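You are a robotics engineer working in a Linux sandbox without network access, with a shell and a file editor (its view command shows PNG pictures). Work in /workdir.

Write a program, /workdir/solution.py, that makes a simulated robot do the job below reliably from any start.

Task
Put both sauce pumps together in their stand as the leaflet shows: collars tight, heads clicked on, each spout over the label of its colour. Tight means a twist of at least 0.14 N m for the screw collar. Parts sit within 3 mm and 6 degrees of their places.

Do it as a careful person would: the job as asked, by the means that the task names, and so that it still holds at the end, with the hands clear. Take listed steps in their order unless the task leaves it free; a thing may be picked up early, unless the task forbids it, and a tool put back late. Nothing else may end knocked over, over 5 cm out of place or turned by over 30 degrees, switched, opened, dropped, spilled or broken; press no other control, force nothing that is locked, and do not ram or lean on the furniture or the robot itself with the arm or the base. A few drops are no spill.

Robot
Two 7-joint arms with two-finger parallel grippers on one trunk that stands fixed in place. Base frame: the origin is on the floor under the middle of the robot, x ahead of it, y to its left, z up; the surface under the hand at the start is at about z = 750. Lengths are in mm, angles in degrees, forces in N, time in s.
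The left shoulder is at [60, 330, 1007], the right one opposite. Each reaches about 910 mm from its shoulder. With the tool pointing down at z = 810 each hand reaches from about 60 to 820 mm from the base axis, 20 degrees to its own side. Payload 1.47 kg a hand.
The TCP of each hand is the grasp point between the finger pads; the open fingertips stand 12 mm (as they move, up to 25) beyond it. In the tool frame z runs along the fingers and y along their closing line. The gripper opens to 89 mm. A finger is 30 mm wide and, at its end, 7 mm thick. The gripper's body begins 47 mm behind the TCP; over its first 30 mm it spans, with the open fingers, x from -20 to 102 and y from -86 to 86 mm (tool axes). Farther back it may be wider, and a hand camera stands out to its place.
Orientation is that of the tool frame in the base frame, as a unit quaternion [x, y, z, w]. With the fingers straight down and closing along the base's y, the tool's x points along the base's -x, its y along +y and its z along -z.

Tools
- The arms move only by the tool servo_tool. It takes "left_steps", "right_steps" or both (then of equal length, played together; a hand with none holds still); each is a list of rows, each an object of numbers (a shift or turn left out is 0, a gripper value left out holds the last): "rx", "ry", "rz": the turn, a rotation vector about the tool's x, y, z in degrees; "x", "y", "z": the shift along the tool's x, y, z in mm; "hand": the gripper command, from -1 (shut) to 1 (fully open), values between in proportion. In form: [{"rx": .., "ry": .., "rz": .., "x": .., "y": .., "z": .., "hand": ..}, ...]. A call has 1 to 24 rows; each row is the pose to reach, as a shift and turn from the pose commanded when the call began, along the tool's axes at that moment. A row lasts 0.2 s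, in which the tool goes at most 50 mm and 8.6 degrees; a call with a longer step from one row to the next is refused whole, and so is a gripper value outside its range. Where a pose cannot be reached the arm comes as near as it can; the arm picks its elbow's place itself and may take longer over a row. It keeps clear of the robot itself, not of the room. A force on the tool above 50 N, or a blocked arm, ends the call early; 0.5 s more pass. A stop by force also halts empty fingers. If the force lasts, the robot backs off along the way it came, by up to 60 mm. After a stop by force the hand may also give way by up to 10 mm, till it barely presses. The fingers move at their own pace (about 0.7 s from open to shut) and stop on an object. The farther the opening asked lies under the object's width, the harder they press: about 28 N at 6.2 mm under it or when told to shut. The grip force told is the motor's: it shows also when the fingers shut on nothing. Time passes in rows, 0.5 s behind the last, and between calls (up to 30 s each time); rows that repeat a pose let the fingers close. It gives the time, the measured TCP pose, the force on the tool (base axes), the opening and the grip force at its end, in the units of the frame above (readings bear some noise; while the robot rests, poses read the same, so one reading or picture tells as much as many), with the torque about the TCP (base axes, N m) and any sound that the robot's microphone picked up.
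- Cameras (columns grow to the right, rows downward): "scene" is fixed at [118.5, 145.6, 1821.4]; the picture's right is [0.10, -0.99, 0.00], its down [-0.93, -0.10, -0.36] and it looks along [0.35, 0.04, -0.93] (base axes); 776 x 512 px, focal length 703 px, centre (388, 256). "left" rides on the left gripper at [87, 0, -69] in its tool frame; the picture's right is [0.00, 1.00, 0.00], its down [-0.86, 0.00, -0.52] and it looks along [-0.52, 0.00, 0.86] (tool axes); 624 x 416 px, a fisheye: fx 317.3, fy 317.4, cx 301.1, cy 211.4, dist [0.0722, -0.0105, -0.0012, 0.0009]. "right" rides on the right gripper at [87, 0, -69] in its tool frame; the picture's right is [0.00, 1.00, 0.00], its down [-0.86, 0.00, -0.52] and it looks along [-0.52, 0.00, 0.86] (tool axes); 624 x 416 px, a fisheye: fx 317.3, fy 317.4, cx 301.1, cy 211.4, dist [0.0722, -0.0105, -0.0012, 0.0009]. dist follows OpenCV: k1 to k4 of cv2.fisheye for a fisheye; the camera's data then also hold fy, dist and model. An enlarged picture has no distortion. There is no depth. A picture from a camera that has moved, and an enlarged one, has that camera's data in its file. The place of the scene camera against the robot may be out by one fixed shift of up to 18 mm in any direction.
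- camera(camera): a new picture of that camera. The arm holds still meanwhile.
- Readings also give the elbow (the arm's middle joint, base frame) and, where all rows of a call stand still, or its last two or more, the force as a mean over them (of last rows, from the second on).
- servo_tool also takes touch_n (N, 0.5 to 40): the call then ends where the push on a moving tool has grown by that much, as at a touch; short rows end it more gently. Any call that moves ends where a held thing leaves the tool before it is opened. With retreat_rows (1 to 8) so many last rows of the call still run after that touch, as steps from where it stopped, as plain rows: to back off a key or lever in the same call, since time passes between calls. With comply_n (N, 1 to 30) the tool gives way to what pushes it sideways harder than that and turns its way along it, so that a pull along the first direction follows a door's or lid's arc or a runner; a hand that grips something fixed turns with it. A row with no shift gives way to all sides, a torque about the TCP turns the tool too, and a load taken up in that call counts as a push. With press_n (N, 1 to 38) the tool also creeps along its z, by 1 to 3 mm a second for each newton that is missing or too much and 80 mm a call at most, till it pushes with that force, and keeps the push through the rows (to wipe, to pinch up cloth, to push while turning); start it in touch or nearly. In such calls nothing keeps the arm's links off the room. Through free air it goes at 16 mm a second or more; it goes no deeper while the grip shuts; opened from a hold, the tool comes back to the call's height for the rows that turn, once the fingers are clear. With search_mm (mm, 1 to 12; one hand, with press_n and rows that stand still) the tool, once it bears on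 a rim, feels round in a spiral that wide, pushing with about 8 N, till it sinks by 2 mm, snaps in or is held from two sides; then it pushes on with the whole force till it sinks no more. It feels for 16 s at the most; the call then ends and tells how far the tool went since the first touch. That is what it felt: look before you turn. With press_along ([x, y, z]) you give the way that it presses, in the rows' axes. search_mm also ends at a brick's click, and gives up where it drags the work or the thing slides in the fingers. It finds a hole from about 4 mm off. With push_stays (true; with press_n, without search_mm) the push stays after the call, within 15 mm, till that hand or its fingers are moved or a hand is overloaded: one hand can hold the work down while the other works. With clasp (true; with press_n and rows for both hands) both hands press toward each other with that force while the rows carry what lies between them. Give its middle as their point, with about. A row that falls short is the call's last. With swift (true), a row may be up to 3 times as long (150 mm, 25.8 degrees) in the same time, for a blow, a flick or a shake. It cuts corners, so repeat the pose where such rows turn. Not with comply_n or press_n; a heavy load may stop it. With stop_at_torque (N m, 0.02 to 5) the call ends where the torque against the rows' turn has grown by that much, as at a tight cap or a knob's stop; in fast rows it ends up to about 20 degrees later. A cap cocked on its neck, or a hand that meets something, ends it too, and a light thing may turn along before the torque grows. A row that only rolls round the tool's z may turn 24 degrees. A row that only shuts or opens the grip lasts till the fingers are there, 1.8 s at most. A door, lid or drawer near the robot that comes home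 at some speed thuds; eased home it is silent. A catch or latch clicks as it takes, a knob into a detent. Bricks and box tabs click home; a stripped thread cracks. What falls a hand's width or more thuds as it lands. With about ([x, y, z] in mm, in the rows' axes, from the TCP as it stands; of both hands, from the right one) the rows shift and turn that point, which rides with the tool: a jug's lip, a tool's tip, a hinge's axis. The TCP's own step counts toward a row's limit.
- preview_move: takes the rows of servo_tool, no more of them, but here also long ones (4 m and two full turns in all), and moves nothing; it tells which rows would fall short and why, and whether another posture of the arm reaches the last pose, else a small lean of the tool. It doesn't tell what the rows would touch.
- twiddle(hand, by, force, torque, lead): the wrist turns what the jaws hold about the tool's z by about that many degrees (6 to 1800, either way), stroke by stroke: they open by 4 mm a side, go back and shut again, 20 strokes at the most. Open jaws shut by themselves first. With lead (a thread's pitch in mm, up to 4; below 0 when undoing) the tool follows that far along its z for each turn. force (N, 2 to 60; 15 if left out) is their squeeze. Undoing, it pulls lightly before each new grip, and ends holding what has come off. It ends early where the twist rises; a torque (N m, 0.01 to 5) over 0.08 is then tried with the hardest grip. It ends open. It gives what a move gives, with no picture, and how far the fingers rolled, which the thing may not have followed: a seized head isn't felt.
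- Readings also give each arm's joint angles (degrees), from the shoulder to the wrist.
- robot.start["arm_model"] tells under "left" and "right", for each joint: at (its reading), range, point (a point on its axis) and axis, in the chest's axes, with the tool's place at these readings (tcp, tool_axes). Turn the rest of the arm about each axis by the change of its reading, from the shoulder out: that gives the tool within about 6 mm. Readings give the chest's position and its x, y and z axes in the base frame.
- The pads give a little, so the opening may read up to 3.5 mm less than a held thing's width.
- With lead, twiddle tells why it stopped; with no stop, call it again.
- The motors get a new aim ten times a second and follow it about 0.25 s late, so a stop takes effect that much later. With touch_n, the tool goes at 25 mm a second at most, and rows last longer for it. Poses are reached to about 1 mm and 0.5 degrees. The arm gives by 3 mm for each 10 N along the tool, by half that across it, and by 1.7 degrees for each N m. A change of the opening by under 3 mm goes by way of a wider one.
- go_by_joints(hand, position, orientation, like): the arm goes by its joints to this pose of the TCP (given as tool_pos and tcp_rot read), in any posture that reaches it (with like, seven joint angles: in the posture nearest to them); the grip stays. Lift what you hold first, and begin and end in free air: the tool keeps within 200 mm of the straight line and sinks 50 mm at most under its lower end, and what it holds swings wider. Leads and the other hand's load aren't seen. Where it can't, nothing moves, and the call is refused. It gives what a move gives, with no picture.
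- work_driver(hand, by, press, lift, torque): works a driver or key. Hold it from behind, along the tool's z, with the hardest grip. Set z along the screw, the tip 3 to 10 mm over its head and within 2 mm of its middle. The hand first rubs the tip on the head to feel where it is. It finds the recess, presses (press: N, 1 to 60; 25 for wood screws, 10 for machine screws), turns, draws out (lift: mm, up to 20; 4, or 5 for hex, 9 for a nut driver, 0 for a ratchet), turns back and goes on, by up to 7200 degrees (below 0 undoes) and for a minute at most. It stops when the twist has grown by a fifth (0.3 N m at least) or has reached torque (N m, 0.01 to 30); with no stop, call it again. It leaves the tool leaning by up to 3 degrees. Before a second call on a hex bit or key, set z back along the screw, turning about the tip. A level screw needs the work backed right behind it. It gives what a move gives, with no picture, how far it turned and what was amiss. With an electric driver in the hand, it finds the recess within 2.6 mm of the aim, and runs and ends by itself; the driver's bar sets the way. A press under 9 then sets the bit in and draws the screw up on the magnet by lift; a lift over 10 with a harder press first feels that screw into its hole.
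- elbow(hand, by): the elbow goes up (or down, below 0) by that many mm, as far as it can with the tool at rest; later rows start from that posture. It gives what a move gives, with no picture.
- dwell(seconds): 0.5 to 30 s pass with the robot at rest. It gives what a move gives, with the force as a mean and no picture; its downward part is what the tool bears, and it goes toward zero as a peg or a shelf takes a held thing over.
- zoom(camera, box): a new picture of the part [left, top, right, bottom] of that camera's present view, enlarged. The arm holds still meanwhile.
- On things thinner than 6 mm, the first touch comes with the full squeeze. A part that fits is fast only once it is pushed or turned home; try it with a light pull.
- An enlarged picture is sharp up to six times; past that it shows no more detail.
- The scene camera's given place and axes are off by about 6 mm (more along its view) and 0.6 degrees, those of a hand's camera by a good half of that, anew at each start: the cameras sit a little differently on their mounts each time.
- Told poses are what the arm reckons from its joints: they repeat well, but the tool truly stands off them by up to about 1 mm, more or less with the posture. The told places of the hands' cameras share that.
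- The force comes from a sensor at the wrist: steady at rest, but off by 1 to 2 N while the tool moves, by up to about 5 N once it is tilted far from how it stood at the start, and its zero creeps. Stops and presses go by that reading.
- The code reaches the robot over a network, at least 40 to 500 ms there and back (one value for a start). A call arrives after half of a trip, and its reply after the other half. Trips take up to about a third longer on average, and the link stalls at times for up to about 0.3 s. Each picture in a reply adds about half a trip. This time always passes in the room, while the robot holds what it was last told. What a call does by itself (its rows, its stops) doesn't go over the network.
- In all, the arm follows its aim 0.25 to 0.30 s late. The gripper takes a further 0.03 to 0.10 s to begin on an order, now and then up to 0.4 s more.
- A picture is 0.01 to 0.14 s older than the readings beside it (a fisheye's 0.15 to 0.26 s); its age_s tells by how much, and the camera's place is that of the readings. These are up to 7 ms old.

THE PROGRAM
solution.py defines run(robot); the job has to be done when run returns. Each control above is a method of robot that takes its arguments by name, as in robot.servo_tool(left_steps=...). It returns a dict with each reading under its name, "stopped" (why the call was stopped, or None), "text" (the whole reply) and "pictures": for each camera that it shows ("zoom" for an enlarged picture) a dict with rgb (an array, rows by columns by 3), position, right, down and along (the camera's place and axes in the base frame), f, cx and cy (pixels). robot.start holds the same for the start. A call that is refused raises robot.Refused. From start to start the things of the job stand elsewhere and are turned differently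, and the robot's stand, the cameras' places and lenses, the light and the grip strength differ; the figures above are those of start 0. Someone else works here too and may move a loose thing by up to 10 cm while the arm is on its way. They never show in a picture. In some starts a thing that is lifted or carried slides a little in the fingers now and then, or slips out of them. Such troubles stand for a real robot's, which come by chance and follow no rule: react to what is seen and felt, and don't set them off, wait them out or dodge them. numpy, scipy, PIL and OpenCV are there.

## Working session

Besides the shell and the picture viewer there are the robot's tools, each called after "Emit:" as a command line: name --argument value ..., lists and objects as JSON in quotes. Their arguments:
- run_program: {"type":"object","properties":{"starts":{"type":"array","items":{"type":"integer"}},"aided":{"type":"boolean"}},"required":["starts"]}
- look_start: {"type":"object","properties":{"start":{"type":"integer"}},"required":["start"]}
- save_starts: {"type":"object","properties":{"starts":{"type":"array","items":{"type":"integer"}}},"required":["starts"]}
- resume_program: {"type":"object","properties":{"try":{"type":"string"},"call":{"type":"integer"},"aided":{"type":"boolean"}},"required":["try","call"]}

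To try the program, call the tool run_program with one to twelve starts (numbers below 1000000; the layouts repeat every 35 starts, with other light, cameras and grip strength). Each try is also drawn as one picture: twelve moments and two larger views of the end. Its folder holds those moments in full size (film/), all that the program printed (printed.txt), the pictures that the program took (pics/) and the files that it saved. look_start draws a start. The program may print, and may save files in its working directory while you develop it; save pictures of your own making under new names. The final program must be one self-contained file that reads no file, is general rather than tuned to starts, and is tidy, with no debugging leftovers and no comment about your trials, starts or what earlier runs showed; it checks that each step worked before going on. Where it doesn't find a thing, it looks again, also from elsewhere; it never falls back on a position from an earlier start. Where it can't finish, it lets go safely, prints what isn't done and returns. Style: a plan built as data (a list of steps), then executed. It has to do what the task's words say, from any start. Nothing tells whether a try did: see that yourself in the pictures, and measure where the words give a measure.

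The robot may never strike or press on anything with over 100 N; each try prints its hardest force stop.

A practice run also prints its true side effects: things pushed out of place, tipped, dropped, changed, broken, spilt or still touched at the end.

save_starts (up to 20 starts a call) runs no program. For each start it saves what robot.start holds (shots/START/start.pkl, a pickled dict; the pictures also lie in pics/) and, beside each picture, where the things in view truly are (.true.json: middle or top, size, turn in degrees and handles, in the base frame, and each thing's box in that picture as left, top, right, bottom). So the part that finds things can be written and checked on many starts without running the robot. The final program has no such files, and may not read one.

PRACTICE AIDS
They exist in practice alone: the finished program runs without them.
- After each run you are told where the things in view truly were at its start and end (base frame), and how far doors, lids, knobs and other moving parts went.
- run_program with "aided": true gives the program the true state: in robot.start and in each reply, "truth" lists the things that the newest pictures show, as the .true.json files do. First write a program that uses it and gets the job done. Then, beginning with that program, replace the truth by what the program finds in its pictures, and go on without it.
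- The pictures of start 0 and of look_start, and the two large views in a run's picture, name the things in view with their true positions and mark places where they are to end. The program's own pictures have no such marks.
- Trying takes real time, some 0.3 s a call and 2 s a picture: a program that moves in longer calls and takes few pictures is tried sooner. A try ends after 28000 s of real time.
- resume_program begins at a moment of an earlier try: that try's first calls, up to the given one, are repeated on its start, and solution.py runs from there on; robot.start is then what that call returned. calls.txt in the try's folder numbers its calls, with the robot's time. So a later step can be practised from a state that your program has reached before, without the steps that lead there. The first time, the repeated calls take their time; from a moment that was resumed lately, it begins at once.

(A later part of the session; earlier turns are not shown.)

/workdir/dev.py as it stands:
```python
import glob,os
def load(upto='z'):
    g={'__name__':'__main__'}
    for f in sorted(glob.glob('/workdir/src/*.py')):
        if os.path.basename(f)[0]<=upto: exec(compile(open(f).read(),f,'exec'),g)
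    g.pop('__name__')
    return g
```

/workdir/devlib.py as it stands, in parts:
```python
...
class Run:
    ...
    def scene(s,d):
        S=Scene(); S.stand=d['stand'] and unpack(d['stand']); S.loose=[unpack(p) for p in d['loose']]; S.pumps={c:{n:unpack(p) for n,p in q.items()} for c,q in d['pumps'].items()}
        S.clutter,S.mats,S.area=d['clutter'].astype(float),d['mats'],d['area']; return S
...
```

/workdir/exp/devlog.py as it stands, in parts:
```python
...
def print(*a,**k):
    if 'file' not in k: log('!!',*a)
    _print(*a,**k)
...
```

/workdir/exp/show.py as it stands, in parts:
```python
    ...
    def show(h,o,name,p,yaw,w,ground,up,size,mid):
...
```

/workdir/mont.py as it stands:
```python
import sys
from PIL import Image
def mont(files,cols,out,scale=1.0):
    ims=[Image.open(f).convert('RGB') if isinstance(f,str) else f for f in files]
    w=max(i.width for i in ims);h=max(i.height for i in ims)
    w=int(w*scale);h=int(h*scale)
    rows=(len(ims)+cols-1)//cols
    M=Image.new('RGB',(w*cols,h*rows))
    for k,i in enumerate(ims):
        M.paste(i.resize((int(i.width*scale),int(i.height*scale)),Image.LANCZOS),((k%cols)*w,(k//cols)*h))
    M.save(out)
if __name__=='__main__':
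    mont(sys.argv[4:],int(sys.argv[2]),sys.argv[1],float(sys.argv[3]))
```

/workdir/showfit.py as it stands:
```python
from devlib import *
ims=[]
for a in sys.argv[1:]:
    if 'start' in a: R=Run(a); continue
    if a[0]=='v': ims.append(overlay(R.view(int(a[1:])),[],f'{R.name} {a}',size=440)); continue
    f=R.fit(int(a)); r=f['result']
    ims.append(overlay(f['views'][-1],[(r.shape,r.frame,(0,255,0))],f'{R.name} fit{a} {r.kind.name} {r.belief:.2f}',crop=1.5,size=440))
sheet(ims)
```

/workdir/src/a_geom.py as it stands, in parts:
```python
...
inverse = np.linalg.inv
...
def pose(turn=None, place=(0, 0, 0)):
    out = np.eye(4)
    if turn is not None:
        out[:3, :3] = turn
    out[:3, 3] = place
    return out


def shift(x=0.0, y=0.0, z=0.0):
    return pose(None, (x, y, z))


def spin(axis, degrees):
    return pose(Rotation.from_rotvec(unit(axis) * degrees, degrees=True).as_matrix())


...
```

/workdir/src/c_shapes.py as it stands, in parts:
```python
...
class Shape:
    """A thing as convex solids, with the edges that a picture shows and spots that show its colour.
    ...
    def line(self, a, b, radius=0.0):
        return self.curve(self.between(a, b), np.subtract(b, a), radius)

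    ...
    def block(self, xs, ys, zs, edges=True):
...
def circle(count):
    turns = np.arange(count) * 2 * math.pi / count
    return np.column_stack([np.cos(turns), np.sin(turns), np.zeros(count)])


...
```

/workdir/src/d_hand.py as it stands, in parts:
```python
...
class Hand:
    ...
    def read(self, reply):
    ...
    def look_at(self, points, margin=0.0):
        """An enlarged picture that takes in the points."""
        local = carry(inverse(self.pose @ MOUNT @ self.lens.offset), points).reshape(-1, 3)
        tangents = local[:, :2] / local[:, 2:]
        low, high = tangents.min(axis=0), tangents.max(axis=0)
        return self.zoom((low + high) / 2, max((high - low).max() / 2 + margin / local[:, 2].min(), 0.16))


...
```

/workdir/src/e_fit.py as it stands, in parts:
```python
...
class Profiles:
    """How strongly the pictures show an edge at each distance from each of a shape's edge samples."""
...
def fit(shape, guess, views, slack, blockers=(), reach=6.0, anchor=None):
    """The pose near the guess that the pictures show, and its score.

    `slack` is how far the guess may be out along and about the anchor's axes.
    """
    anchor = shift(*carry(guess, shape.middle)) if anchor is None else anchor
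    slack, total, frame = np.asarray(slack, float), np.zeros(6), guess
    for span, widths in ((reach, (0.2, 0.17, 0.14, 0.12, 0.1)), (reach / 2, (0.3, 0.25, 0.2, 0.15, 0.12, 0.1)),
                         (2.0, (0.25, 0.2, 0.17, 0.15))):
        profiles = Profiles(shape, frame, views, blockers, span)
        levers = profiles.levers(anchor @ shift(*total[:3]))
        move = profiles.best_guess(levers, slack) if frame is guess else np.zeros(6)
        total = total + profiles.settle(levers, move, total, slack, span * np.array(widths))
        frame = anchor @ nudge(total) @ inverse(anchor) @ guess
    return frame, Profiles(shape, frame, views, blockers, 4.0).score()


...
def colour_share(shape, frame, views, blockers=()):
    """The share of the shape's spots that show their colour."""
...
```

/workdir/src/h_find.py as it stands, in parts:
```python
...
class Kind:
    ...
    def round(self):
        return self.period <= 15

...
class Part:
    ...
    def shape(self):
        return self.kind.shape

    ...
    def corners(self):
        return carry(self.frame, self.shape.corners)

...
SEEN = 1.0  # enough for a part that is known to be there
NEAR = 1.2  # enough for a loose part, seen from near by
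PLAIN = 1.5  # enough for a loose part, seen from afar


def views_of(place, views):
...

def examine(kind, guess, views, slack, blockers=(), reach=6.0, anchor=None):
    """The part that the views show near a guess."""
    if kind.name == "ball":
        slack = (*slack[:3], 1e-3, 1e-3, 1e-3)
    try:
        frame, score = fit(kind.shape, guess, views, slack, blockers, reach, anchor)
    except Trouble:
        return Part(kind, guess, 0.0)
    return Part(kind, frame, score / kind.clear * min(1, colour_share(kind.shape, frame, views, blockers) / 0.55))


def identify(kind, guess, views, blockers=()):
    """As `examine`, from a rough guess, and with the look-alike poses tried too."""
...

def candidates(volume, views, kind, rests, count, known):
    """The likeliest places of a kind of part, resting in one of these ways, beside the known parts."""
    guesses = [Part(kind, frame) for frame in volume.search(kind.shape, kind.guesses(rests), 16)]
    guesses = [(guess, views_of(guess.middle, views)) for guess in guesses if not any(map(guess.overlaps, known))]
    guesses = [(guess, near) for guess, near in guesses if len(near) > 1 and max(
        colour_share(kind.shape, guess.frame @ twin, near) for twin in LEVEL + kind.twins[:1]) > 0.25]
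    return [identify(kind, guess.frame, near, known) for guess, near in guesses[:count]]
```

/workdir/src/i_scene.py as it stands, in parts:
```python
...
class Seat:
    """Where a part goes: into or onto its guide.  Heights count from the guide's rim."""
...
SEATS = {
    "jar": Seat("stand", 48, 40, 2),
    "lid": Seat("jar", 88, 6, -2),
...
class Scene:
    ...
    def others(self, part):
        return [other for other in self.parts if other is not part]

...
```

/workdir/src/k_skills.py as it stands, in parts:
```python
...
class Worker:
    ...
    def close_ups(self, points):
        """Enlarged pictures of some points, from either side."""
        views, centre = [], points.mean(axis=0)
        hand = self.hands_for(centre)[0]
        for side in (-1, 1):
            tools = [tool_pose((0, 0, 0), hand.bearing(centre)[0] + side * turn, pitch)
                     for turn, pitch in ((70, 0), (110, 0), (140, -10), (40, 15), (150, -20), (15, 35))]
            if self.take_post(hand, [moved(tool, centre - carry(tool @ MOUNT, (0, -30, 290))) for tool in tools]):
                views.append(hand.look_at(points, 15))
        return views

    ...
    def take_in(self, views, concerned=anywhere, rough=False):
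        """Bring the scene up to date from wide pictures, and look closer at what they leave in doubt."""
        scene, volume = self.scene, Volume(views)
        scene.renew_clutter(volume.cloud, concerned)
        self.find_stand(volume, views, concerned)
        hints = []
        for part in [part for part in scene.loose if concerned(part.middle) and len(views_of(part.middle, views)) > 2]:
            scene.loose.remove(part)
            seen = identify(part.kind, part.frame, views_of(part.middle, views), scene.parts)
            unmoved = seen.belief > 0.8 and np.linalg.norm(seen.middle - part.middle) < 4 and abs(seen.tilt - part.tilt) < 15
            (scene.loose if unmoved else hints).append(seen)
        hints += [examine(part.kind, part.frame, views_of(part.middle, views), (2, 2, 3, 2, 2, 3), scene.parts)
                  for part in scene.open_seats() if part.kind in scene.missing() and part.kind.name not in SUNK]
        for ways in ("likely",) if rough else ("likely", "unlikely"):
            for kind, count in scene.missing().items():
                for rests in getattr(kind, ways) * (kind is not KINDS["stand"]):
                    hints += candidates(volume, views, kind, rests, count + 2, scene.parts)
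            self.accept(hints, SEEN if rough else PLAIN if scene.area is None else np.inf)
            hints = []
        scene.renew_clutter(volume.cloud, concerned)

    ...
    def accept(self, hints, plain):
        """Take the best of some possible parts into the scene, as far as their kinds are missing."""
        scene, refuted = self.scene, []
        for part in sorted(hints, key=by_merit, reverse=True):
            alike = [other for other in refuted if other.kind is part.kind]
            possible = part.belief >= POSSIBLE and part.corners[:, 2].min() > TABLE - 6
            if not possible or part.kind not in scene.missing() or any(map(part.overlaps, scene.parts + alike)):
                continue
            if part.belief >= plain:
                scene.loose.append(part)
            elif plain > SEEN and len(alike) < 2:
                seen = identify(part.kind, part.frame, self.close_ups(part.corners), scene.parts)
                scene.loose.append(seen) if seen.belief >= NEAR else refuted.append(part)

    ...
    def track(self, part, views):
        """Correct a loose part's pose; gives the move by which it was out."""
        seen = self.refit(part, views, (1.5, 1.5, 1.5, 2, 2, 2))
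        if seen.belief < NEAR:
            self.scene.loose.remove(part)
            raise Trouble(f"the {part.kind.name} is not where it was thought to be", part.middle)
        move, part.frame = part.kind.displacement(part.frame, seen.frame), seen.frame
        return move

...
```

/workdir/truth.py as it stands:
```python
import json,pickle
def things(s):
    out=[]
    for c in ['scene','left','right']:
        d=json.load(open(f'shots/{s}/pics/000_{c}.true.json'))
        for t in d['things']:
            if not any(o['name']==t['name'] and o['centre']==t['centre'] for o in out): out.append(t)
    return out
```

View /workdir/v/a.png

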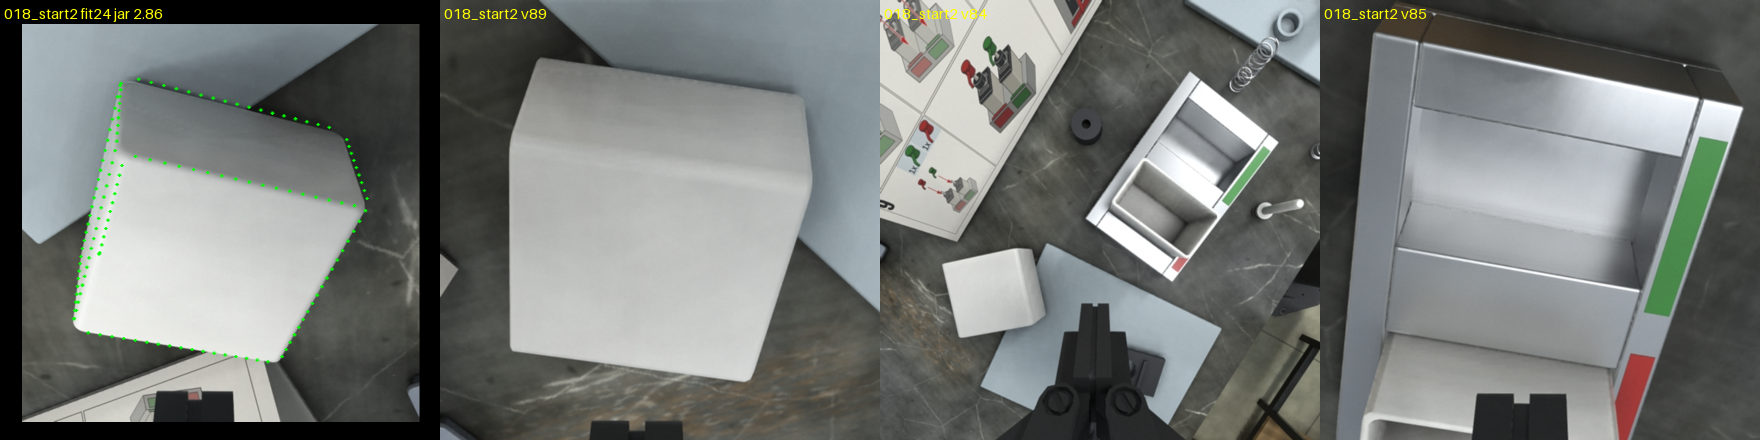

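```bash
cd /workdir && grep "closer\|scene" runs/018_start18/log.txt | cut -c1-220 | head -50
```

```text
    62 #34   scene0 10 views: jar:2.7 gh:2.3 col:2.3 lid:2.5(t7) col:2.2 bal:2.1 lid:2.1 spr:2.0 rh:2.0 bar:1.9 spr:1.9 plu:1.4 bal:1.4 missing {'jar': 1, 'barrel': 1, 'plunger': 1}
   165 #62   fit0 v18 closer ball b=1.46 at [333.7 237.7 756.7] tilt 0 err [ 1.7  0.7 -0.3] truetilt 0
   216 #69   fit1 v20 closer plunger b=0.54 at [ 609.9 -167.7  788.2] tilt 0 err [-10.1   1.3   2.2] truetilt 26
   235 #76   fit2 v22 closer plunger b=0.33 at [754.4 412.4 762.8] tilt 100 err [134.4 581.4 -23.2] truetilt 26
   253 #82   fit3 v24 closer plunger b=0.47 at [486.9 -18.  784.7] tilt 18 err [-133.1  151.    -1.3] truetilt 26
   253 #82   scene1 17 views: jar:2.5 col:2.4 rh:2.4 jar:2.6(t6) gh:2.2 lid:2.5(t7) bal:2.1 col:2.0 lid:2.0 bar:1.9 bar:1.8 spr:1.8 plu:1.6 spr:1.5 bal:1.5 missing {'plunger': 1}
   354 #122  fit4 v36 closer plunger b=0.46 at [ 609.7 -168.3  787.9] tilt 1 err [-10.3   0.7   1.9] truetilt 26
   371 #130  fit5 v38 closer plunger b=0.45 at [480.4 -15.9 790.8] tilt 0 err [-139.6  153.1    4.8] truetilt 26
   392 #136  fit6 v40 closer plunger b=0.66 at [ 482.  -207.6  787.5] tilt 17 err [-67.   18.4  -4.5] truetilt 0
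   406 #142  fit7 v42 closer plunger b=0.42 at [486.3 -18.2 783.9] tilt 17 err [-133.7  150.8   -2.1] truetilt 26
   406 #142  scene2 27 views: jar:2.5 col:2.4 rh:2.4 jar:3.0(t6) gh:2.5 lid:2.2(t7) bal:2.1 col:2.1 lid:2.0 bar:1.9 bar:1.9 spr:1.9 plu:1.6 spr:1.5 bal:1.7 missing {'plunger': 1}
  1262 #514  fit86 v114 closer plunger b=0.49 at [ 610.  -167.5  787.7] tilt 0 err [-10.    1.5   1.7] truetilt 26
  1276 #520  fit87 v116 closer plunger b=0.63 at [ 568.4 -224.6  755.7] tilt 96 err [-51.6 -55.6 -30.3] truetilt 26
  1276 #520  scene3 14 views: col:2.1 rh:2.3 gh:2.5 col:2.0 missing {'plunger': 1}
  1388 #567  fit88 v131 closer plunger b=0.54 at [ 609.9 -167.4  787.6] tilt 0 err [-10.1   1.6   1.6] truetilt 26
  1414 #577  fit89 v133 closer plunger b=0.36 at [847.4 491.1 759.4] tilt 94 err [ 377.4  300.1 -111.6] truetilt 1
  1414 #577  scene4 27 views: col:2.1 rh:2.3 gh:2.3 col:1.9 missing {'plunger': 1}
  1543 #632  fit90 v150 closer plunger b=0.57 at [ 610.  -167.8  788.1] tilt 0 err [-10.    1.2   2.1] truetilt 26
  1556 #638  fit91 v152 closer plunger b=0.57 at [ 568.4 -225.7  753.1] tilt 91 err [-51.6 -56.7 -32.9] truetilt 26
  1574 #644  fit92 v154 closer plunger b=0.49 at [ 610.  -167.8  787.2] tilt 0 err [-10.    1.2   1.2] truetilt 26
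  1574 #644  scene5 15 views: col:2.4 rh:2.4 gh:2.4 col:1.8 missing {'plunger': 1}
  1689 #688  fit93 v168 closer plunger b=0.54 at [ 609.8 -168.9  788.3] tilt 3 err [-10.2   0.1   2.3] truetilt 26
  1702 #694  fit94 v170 closer plunger b=0.54 at [567.5   5.3 758.2] tilt 90 err [-52.5 174.3 -27.8] truetilt 26
  1702 #694  scene6 27 views: col:2.4 rh:2.4 gh:2.4 col:1.8 missing {'plunger': 1}
  1829 #747  fit95 v186 closer plunger b=0.45 at [ 610.  -167.7  787.3] tilt 1 err [-10.    1.3   1.3] truetilt 26
  1842 #753  fit96 v188 closer plunger b=0.56 at [ 568.2 -225.3  753.8] tilt 93 err [-51.8 -56.3 -32.2] truetilt 26
  1857 #759  fit97 v190 closer plunger b=0.62 at [ 479.1 -192.7  790.5] tilt 19 err [-140.9  -23.7    4.5] truetilt 26
  1857 #759  scene7 14 views: col:2.3 rh:2.4 gh:2.3 col:2.0 missing {'plunger': 1}
  1959 #803  fit98 v204 closer plunger b=0.52 at [ 609.9 -167.5  787.6] tilt 0 err [-10.1   1.5   1.6] truetilt 26
  1980 #813  fit99 v206 closer plunger b=0.35 at [754.2 413.3 761.3] tilt 93 err [ 284.2  222.3 -109.7] truetilt 1
  2002 #821  fit100 v208 closer plunger b=0.48 at [485.3 -13.2 787.6] tilt 16 err [-134.7  155.8    1.6] truetilt 26
  2021 #829  fit101 v210 closer plunger b=0.55 at [ 485.5 -204.8  788.7] tilt 14 err [-134.5  -35.8    2.7] truetilt 26
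  2021 #829  scene8 26 views: col:2.3 rh:2.4 gh:2.4 col:2.0 missing {'plunger': 1}
```

```bash
cd /workdir && python3 showfit.py 018_start18 1 v19 86 v113 88 v130 90 v149
```

```text
(no output)
```

View /workdir/v/a.png

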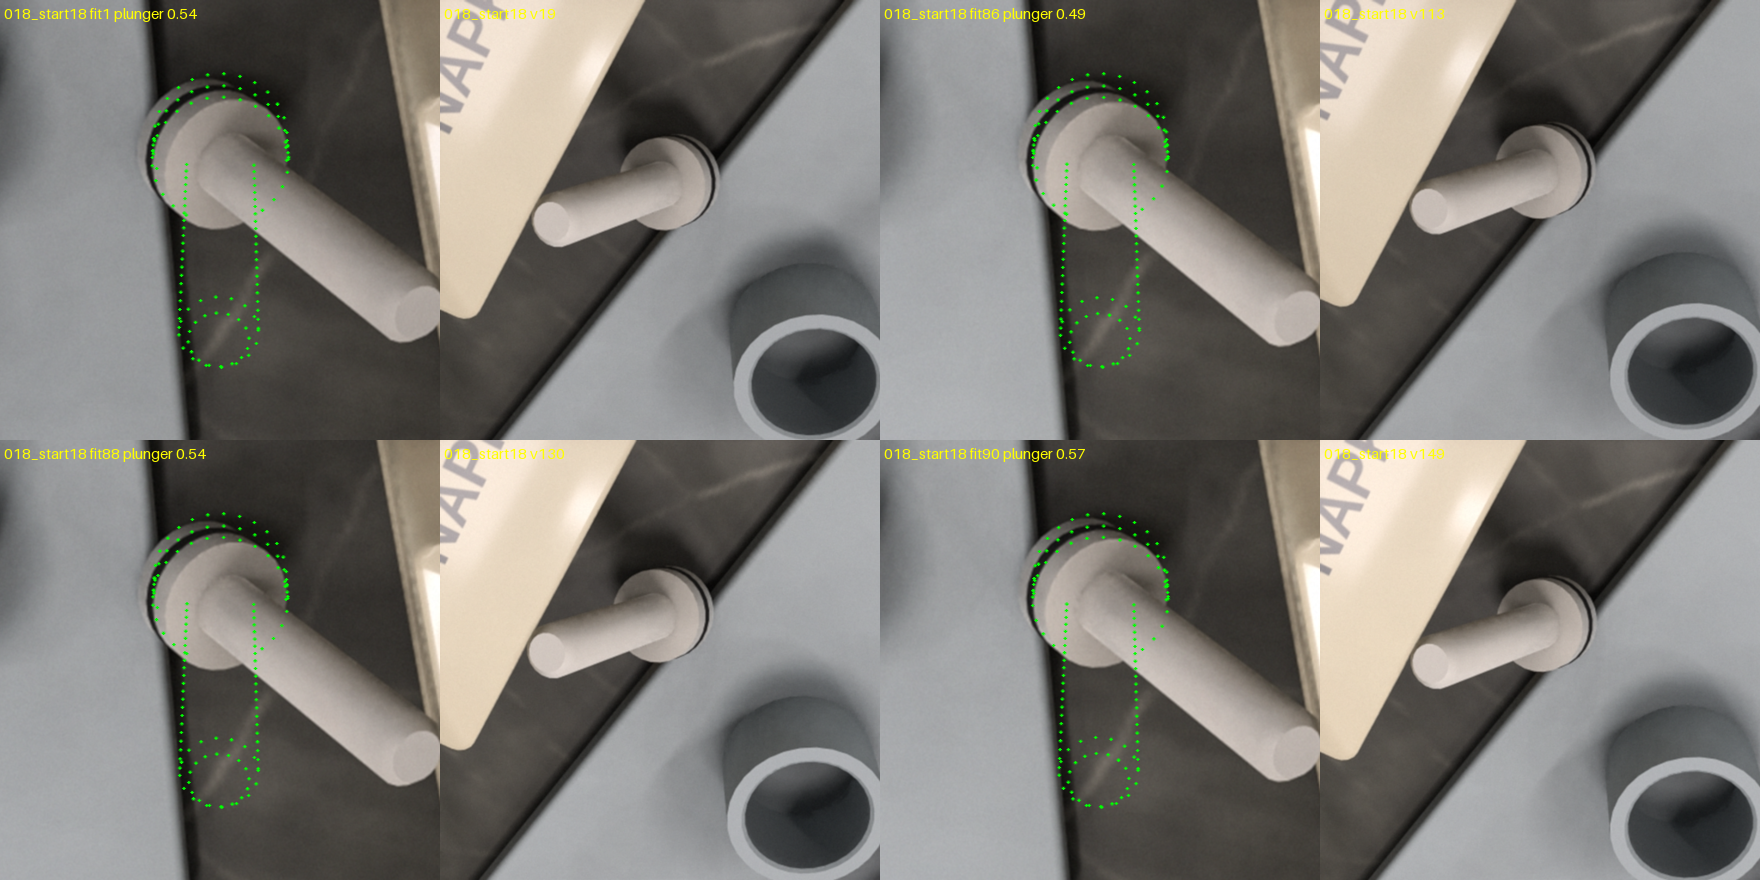

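```bash
cd /workdir && python3 - <<'E'
import re
def sub(f,a,b,n=1):
    s=open(f).read(); assert s.count(a)>=1,(f,a); open(f,'w').write(s.replace(a,b) if n==0 else s.replace(a,b,n))
sub('src/e_fit.py','''    """The pose near the guess that the pictures show, and its score.
''','''    """The pose near the guess that the pictures show.
''')
sub('src/e_fit.py','''    return frame, Profiles(shape, frame, views, blockers, 4.0).score()''','''    return frame''')
sub('src/h_find.py','''def examine(kind, guess, views, slack, blockers=(), reach=6.0, anchor=None):
    """The part that the views show near a guess."""
    if kind.name == "ball":
        slack = (*slack[:3], 1e-3, 1e-3, 1e-3)
    try:
        frame, score = fit(kind.shape, guess, views, slack, blockers, reach, anchor)
    except Trouble:
        return Part(kind, guess, 0.0)
    return Part(kind, frame, score / kind.clear * min(1, colour_share(kind.shape, frame, views, blockers) / 0.55))
''','''def belief_in(kind, frame, views, blockers=()):
    """How well the views' edges and colours bear out a part in this pose."""
    try:
        score = Profiles(kind.shape, frame, views, blockers, 4.0).score()
    except Trouble:
        return 0.0
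    return score / kind.clear * min(1, colour_share(kind.shape, frame, views, blockers) / 0.55)


def examine(kind, guess, views, slack, blockers=(), reach=6.0, anchor=None):
    """The part that the views show near a guess."""
    if kind.name == "ball":
        slack = (*slack[:3], 1e-3, 1e-3, 1e-3)
    with contextlib.suppress(Trouble):
        guess = fit(kind.shape, guess, views, slack, blockers, reach, anchor)
    return Part(kind, guess, belief_in(kind, guess, views, blockers))
''')
sub('src/h_find.py','''def candidates(volume''','''def scrutinise(part, views, blockers):
    """As `identify`, and with the part swayed about either end where that leaves doubt."""
    kind, best = part.kind, identify(part.kind, part.frame, views, blockers)
    if best.belief >= CERTAIN or best.belief < 0.25 or kind.name == "ball":
        return best
    length = kind.shape.corners[:, 2].max()
    step = math.degrees(min(0.3, 7 / kind.shape.radius))
    leans = [spin(axis, tilt) for tilt in np.arange(step, 50, step) for axis in circle(round(6 * tilt / step))]
    ends = [best.frame @ shift(z=z) for z in (0.1 * length, 0.9 * length)]
    swayed = [(end @ lean @ inverse(end) @ best.frame, end) for end in ends for lean in leans]
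    swayed.sort(key=lambda guess: -colour_share(kind.shape, guess[0], views, blockers))
    rivals = [examine(kind, frame, views, (2, 2, 3, step / 2, step / 2, 4), blockers, 10, end) for frame, end in swayed[:40]]
    return max(best, identify(kind, max(rivals, key=by_merit).frame, views, blockers), key=by_merit)


def candidates(volume''')
sub('src/h_find.py','''PLAIN = 1.5  # enough for a loose part, seen from afar
''','''PLAIN = 1.5  # enough for a loose part, seen from afar
CERTAIN = 1.8  # no other pose needs to be tried
''')
E
cat > t_a.py <<'E'
from devlib import *
R=Run('018_start18')
for k in (1,4,86,88,2,3,5,6,87,97):
    f=R.fit(k); t0=time.time(); r=scrutinise(f['guess'],f['views'],f['blockers'])
    print(k,f"{f['result'].belief:.2f} -> {r.belief:.2f}",r.middle,f"{r.tilt:.0f} {time.time()-t0:.1f}s")
E
python3 t_a.py
```

```text
1 0.54 -> 2.03 [ 620.54 -168.4   786.17] 26 2.2s
4 0.46 -> 1.99 [ 620.27 -168.46  785.83] 26 2.2s
86 0.49 -> 2.01 [ 620.68 -168.37  786.35] 26 2.4s
88 0.54 -> 1.98 [ 620.49 -168.45  785.75] 26 2.1s
2 0.33 -> 0.47 [753.31 409.81 768.85] 114 1.9s
3 0.47 -> 0.64 [479.56 -25.33 787.51] 20 2.1s
5 0.45 -> 0.46 [480.35 -15.93 790.8 ] 0 2.0s
6 0.66 -> 0.74 [ 483.47 -208.69  786.56] 20 2.3s
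87 0.63 -> 0.63 [ 568.42 -224.56  755.69] 96 2.2s
97 0.62 -> 0.75 [ 480.68 -191.09  784.77] 27 2.3s
```

```bash
cd /workdir && python3 - <<'E'
def sub(f,a,b,n=1):
    s=open(f).read(); assert s.count(a)>=1,(f,a); open(f,'w').write(s.replace(a,b) if n==0 else s.replace(a,b,n))
sub('src/h_find.py','''    swayed.sort(key=lambda guess: -colour_share(kind.shape, guess[0], views, blockers))
    rivals = [examine(kind, frame, views, (2, 2, 3, step / 2, step / 2, 4), blockers, 10, end) for frame, end in swayed[:40]]
    return max(best, identify(kind, max(rivals, key=by_merit).frame, views, blockers), key=by_merit)
''','''    rivals = [examine(kind, frame, views, (2, 2, 3, step / 2, step / 2, 4), blockers, 10, end)
              for frame, end in swayed if colour_share(kind.shape, frame, views, blockers) > 0.4]
    return max(best, identify(kind, max([best] + rivals, key=by_merit).frame, views, blockers), key=by_merit)
''')
sub('src/k_skills.py','''seen = identify(part.kind, part.frame, self.close_ups(part.corners), scene.parts)''','''seen = scrutinise(part, self.close_ups(part.corners), scene.parts)''')
sub('src/k_skills.py','''views.append(hand.look_at(points, 15))''','''views.append(hand.look_at(points, 30))''')
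sub('src/k_skills.py','''        if seen.belief < NEAR:
            self.scene.loose.remove(part)''','''        if seen.belief < NEAR or belief_in(seen.kind, seen.frame, views[-1:], self.scene.others(part)) < SEEN:
            self.scene.loose.remove(part)''')
sub('src/k_skills.py','''            self.accept(hints, SEEN if rough else PLAIN if scene.area is None else np.inf)
''','''            self.accept(hints, SEEN if rough else PLAIN if scene.area is None and ways == "likely" else np.inf)
''')
sub('src/i_scene.py','''Seat("stand", 48, 40, 2),''','''Seat("stand", 48, 40, 2, lever=20),''')
E
python3 t_a.py; cat t_plu.py; grep -n "held jar" runs/01[78]*/log.txt | cut -c1-190
```

```text
1 0.54 -> 2.03 [ 620.54 -168.4   786.17] 26 4.1s
4 0.46 -> 1.99 [ 620.27 -168.46  785.83] 26 4.0s
86 0.49 -> 2.00 [ 620.66 -168.39  786.32] 26 4.2s
88 0.54 -> 1.98 [ 620.49 -168.45  785.75] 26 3.8s
2 0.33 -> 0.51 [752.28 409.77 774.8 ] 120 2.4s
3 0.47 -> 0.80 [489.76 -12.14 785.16] 27 3.9s
5 0.45 -> 0.83 [477.64  -7.74 785.28] 26 5.7s
6 0.66 -> 0.74 [ 483.47 -208.69  786.56] 20 5.7s
87 0.63 -> 0.63 [ 568.42 -224.56  755.69] 96 3.8s
97 0.62 -> 0.67 [ 485.18 -205.62  788.04] 15 4.1s
from devlib import *
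def plu(p):
    rp,z0,b0,b1,z1,rs,zc,rt=p
    s=Shape(2).post(rp,z0,z1).post(rs,12,zc).post(rt,zc,68,False)
    return s.ring(rp,z0).ring(rp,b0).ring(rp,b1).ring(rp,z1).ring(rs,zc).ring(rt,68)
cases=[]
for run in ('017_start3','017_start4','017_start5'):
    R=Run(run)
    for k,f in enumerate(R.R['fits']):
        if f['guess'][0]=='plunger' and not f['held'] and len(f['views'])==2 and f['result'][1][2,3]<770:
            F=R.fit(k); fr=F['result'].frame
            print(run,k,fr[:3,3],F['result'].tilt)
            cases.append((F['views'],upright(*fr[:2,3],758 if fr[2,3]>754 else 750,yaw_of(fr))))
def score(p):
    s=plu(p); return np.array([fit(s,g,V,(1.5,1.5,.3,.1,.1,.1),(),3)[1] for V,g in cases])
p=np.array([10.15,.5,4.5,7.5,12,5,66.8,3.8]); best=score(p); print(best)
for step in (1,.5,.25):
    for i in range(len(p)):
        for sg in (1,-1):
            while True:
                q=p.copy(); q[i]+=sg*step*[.3,1,1,1,1,.2,1,.4][i]; sc=score(q)
                if sc.mean()>best.mean()+2e-3: p,best=q,sc
                else: break
    print(p,best)
runs/017_start3/log.txt:12:   164 #69     fit2 v18 held jar b=2.22 d=[-0.3 -0.3  0.3] r=[-0.1  0.3  0.2] tilt 0.5 err [-1.8  0.4 -0.9] truetilt 0
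runs/017_start3/log.txt:15:   169 #72     fit4 v19 held jar b=2.32 d=[ 0.2 -0.1  0.4] r=[ 0.  0. -0.] tilt 0.6 err [-1.2 -0.4 -1. ] truetilt 1
runs/017_start3/log.txt:28:   202 #95     fit9 v23 held jar b=2.63 d=[-0.   0.   0.3] r=[ 0.1  0.3 -0.1] tilt 0.9 err [-1.7  0.2 -1.1] truetilt 1
runs/017_start3/log.txt:31:   207 #98     fit11 v24 held jar b=2.32 d=[0.2 0.1 0.3] r=[ 0.1 -0.2 -0.1] tilt 0.5 err [-1.8  0.1 -1.2] truetilt 0
runs/017_start4/log.txt:13:   306 #110    fit2 v31 held jar b=2.18 d=[ 0.6 -0.4  0.2] r=[0.2 0.2 0.3] tilt 0.3 err [-1.  -0.6 -1.3] truetilt 0
runs/017_start4/log.txt:16:   310 #113    fit4 v32 held jar b=2.34 d=[-0.1 -0.   0.1] r=[-0.1  0.   0.1] tilt 0.3 err [-1.1 -0.2 -0.9] truetilt 0
runs/017_start4/log.txt:31:   360 #140    fit9 v36 held jar b=2.09 d=[ 0.  -0.4 -0.1] r=[-0.   0.2 -0.4] tilt 0.5 err [-0.6 -0.4 -0.8] truetilt 1
runs/017_start4/log.txt:34:   366 #143    fit11 v37 held jar b=2.16 d=[0.2 0.  0.1] r=[-0.   0.   0.3] tilt 0.5 err [-0.7 -0.6 -0.7] truetilt 1
runs/017_start5/log.txt:12:   173 #75     fit2 v20 held jar b=2.23 d=[-0.3  0.4  0.6] r=[0.1 0.2 0.2] tilt 0.1 err [-1.7  0.7 -0.8] truetilt 0
runs/017_start5/log.txt:15:   176 #78     fit4 v21 held jar b=2.22 d=[ 0.2  0.  -0. ] r=[-0.1  0.  -0.1] tilt 0.1 err [-1.9  1.5 -1. ] truetilt 0
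runs/017_start5/log.txt:28:   211 #101    fit9 v25 held jar b=3.78 d=[ 0.2  0.5 -0.2] r=[-0.  -0.3 -0.4] tilt 0.3 err [-1.5 -0.4 -1.2] truetilt 1
runs/017_start5/log.txt:31:   216 #104    fit11 v26 held jar b=3.59 d=[-0.  -0.  -0.3] r=[-0.2 -0.1  0. ] tilt 0.4 err [-1.2 -0.6 -0.9] truetilt 1
runs/018_start0/log.txt:12:   171 #75     fit2 v20 held jar b=2.41 d=[-0.1 -0.7  0.1] r=[-0.2 -0.   0. ] tilt 0.2 err [-0.5 -0.4 -1. ] truetilt 0
runs/018_start0/log.txt:15:   177 #78     fit4 v21 held jar b=2.33 d=[-0.1  0.2  0.1] r=[ 0.   0.  -0.2] tilt 0.3 err [-0.  -0.1 -1.3] truetilt 0
runs/018_start0/log.txt:29:   252 #101    fit9 v25 held jar b=2.19 d=[-0.3  0.   0.7] r=[ 0.2 -0.  -0.1] tilt 0.5 err [-0.3  1.  -1.2] truetilt 0
runs/018_start0/log.txt:32:   258 #104    fit11 v26 held jar b=2.19 d=[0.  0.4 0. ] r=[ 0.1 -0.1  0.3] tilt 0.3 err [-0.9  1.7 -0.9] truetilt 0
runs/018_start1/log.txt:21:   287 #112    fit5 v30 held jar b=2.44 d=[-0.1  0.6 -1.9] r=[0.2 0.1 0.1] tilt 0.4 err [-0.2  1.1 -0.5] truetilt 0
runs/018_start1/log.txt:24:   292 #115    fit7 v31 held jar b=2.61 d=[ 0.2 -0.3 -0.3] r=[ 0.   0.  -0.1] tilt 0.3 err [-0.1  0.6 -0.6] truetilt 1
runs/018_start1/log.txt:38:   344 #139    fit12 v35 held jar b=1.66 d=[ 0.6 -0.3  0.3] r=[ 3.7  2.7 -0.3] tilt 4.6 err [ 0.6 -1.3 -0.1] truetilt 0
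runs/018_start1/log.txt:41:   351 #142    fit14 v36 held jar b=1.60 d=[ 0.  -0.1  0.4] r=[ 0.1  0.1 -0.1] tilt 0.5 err [ 1.2 -0.9 -0.2] truetilt 4
runs/018_start1/log.txt:50:   383 #161    fit16 v37 held jar b=1.71 d=[ 0.4 -0.7 -0.3] r=[-0.4 -0.3 -0.2] tilt 0.8 err [ 2.2 -1.9  0.4] truetilt 4
runs/018_start1/log.txt:53:   389 #164    fit18 v38 held jar b=1.88 d=[-0.   0.   0.1] r=[-0.2  0.   0. ] tilt 0.5 err [ 1.2 -2.1  0.6] truetilt 3
runs/018_start18/log.txt:21:   450 #158    fit10 v45 held jar b=2.25 d=[ 0.4  0.7 -0. ] r=[ 0.3  0.3 -0.2] tilt 0.2 err [ 1.   0.4 -0.5] truetilt 0
runs/018_start18/log.txt:24:   456 #161    fit12 v46 held jar b=2.14 d=[-0.1  0.5 -0.1] r=[ 0.1 -0.  -0.1] tilt 0.4 err [ 0.3  1.2 -1.3] truetilt 0
runs/018_start18/log.txt:38:   506 #184    fit17 v50 held jar b=1.74 d=[ 0.2 -0.7  0.8] r=[-0.3  0.7  2.6] tilt 0.6 err [ 0.5 -0.1 -0.2] truetilt 1
runs/018_start18/log.txt:41:   513 #187    fit19 v51 held jar b=1.65 d=[0.  0.1 0.1] r=[ 0.   0.  -0.2] tilt 0.2 err [ 0.6  0.2 -0. ] truetilt 0
runs/018_start2/log.txt:21:   463 #155    fit10 v45 held jar b=2.18 d=[0.1 0.1 0.2] r=[ 0.2  0.1 -0.1] tilt 0.2 err [-0.7 -0.5 -1.1] truetilt 0
runs/018_start2/log.txt:24:   469 #158    fit12 v46 held jar b=2.05 d=[-0.1 -0.1 -0. ] r=[-0.   0.1 -0. ] tilt 0.3 err [-0.5  0.2 -0.6] truetilt 0
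```

```bash
cd /workdir && cat > t_jar.py <<'E'
from devlib import *
def jar(p,mode):
    a,b,c,rr,top,wall,fr=p
    shape = Shape(5).block((-24, 24), (-44, 44), (0, 3), False)
    for side in (-1, 1):
        shape.block(sorted((23.5 * side, (a-.3) * side)), (-43, 43), (0, top-.5), False)
        shape.block((-23, 23), sorted((43.5 * side, (b-.3) * side)), (0, top-.5), False)
    for x, y in itertools.product((-(a-c), a-c), (-(b-c), b-c)):
        shape.line((x, y, 0), (x, y, top), c)
    def out(a,b,z,r,cor):
        for s in (-1,1):
            shape.line((s*a,-b+cor,z),(s*a,b-cor,z),r); shape.line((-a+cor,s*b,z),(a-cor,s*b,z),r)
    out(a-fr,b-fr,fr,fr,3)
    if mode=='tube': out(a-rr,b-rr,top-rr,rr,3)
    else: out(a,b,top,0,4); out(a-wall,b-wall,top,0,3)
    return shape
cases=[]
for run in ('017_start3','017_start5','018_start0','018_start1','018_start18','018_start2'):
    R=Run(run)
    ks=[k for k,f in enumerate(R.R['fits']) if f['guess'][0]=='jar' and f['result'][2]>1.5 and f['slack'] is not None and (len(f['views'])==2 or f['held'])]
    for k in ks[:5]:
        F=R.fit(k); cases.append((F['views'],F['result'].frame,F['blockers'],F['held']))
print(len(cases),''.join('H' if c[3] else '.' for c in cases))
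def score(p,mode):
    s=jar(p,mode); out=[]
    for V,g,B,h in cases:
        f=fit(s,g,V,(1,1,1,.5,.5,.5),B,3); out.append(Profiles(s,f,V,B,4.).score())
    return np.array(out)
for mode in ('sharp','tube'):
    p=np.array([26,46,4,1.25,88,2.5,0.01]); best=score(p,mode); print(mode,best.mean(),best)
    for step in (1,.5):
        for i in range(len(p)):
            for sg in (1,-1):
                while True:
                    q=p.copy(); q[i]+=sg*step*[.3,.3,1,.3,.5,.4,1][i]
                    if q[i]<0: break
                    sc=score(q,mode)
                    if sc.mean()>best.mean()+2e-3: p,best=q,sc
                    else: break
        print(p,best.mean(),best)
E
time python3 t_jar.py; python3 showfit.py 018_start1 12 14 5 0 018_start18 17 19 10 9
```

```text
29 .HH.H.HH.H.HH.H..HH..HH.H.HH.
sharp 0.5190014330860103 [0.49 0.5  0.49 0.59 0.54 0.57 0.5  0.47 0.66 0.75 0.6  0.49 0.49 0.56 0.5  0.32 0.58 0.54 0.54 0.5  0.6  0.47 0.49 0.54 0.36 0.57 0.45 0.43 0.47]
[26.   46.    4.    1.25 88.    2.5   0.01] 0.5190014330860103 [0.49 0.5  0.49 0.59 0.54 0.57 0.5  0.47 0.66 0.75 0.6  0.49 0.49 0.56 0.5  0.32 0.58 0.54 0.54 0.5  0.6  0.47 0.49 0.54 0.36 0.57 0.45 0.43 0.47]
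[26.   46.    4.    1.25 88.    2.5   0.01] 0.5190014330860103 [0.49 0.5  0.49 0.59 0.54 0.57 0.5  0.47 0.66 0.75 0.6  0.49 0.49 0.56 0.5  0.32 0.58 0.54 0.54 0.5  0.6  0.47 0.49 0.54 0.36 0.57 0.45 0.43 0.47]
tube 0.48610779406268556 [0.46 0.46 0.44 0.56 0.5  0.53 0.43 0.42 0.65 0.69 0.58 0.46 0.44 0.54 0.44 0.32 0.56 0.49 0.5  0.49 0.58 0.43 0.41 0.54 0.34 0.55 0.42 0.4  0.49]
[26.3  46.3   5.    1.25 88.    2.5   0.01] 0.5069737374895958 [0.45 0.5  0.52 0.5  0.53 0.53 0.53 0.52 0.62 0.63 0.59 0.46 0.46 0.59 0.48 0.31 0.57 0.53 0.54 0.49 0.54 0.51 0.51 0.5  0.34 0.53 0.5  0.5  0.43]
[26.3  46.3   4.5   1.25 88.    2.5   0.01] 0.5199547789337013 [0.47 0.53 0.53 0.52 0.54 0.57 0.55 0.53 0.65 0.67 0.59 0.5  0.48 0.56 0.52 0.3  0.57 0.55 0.56 0.5  0.52 0.54 0.52 0.5  0.36 0.55 0.5  0.52 0.41]
real	0m58.293s
user	1m54.435s
sys	0m0.295s
```

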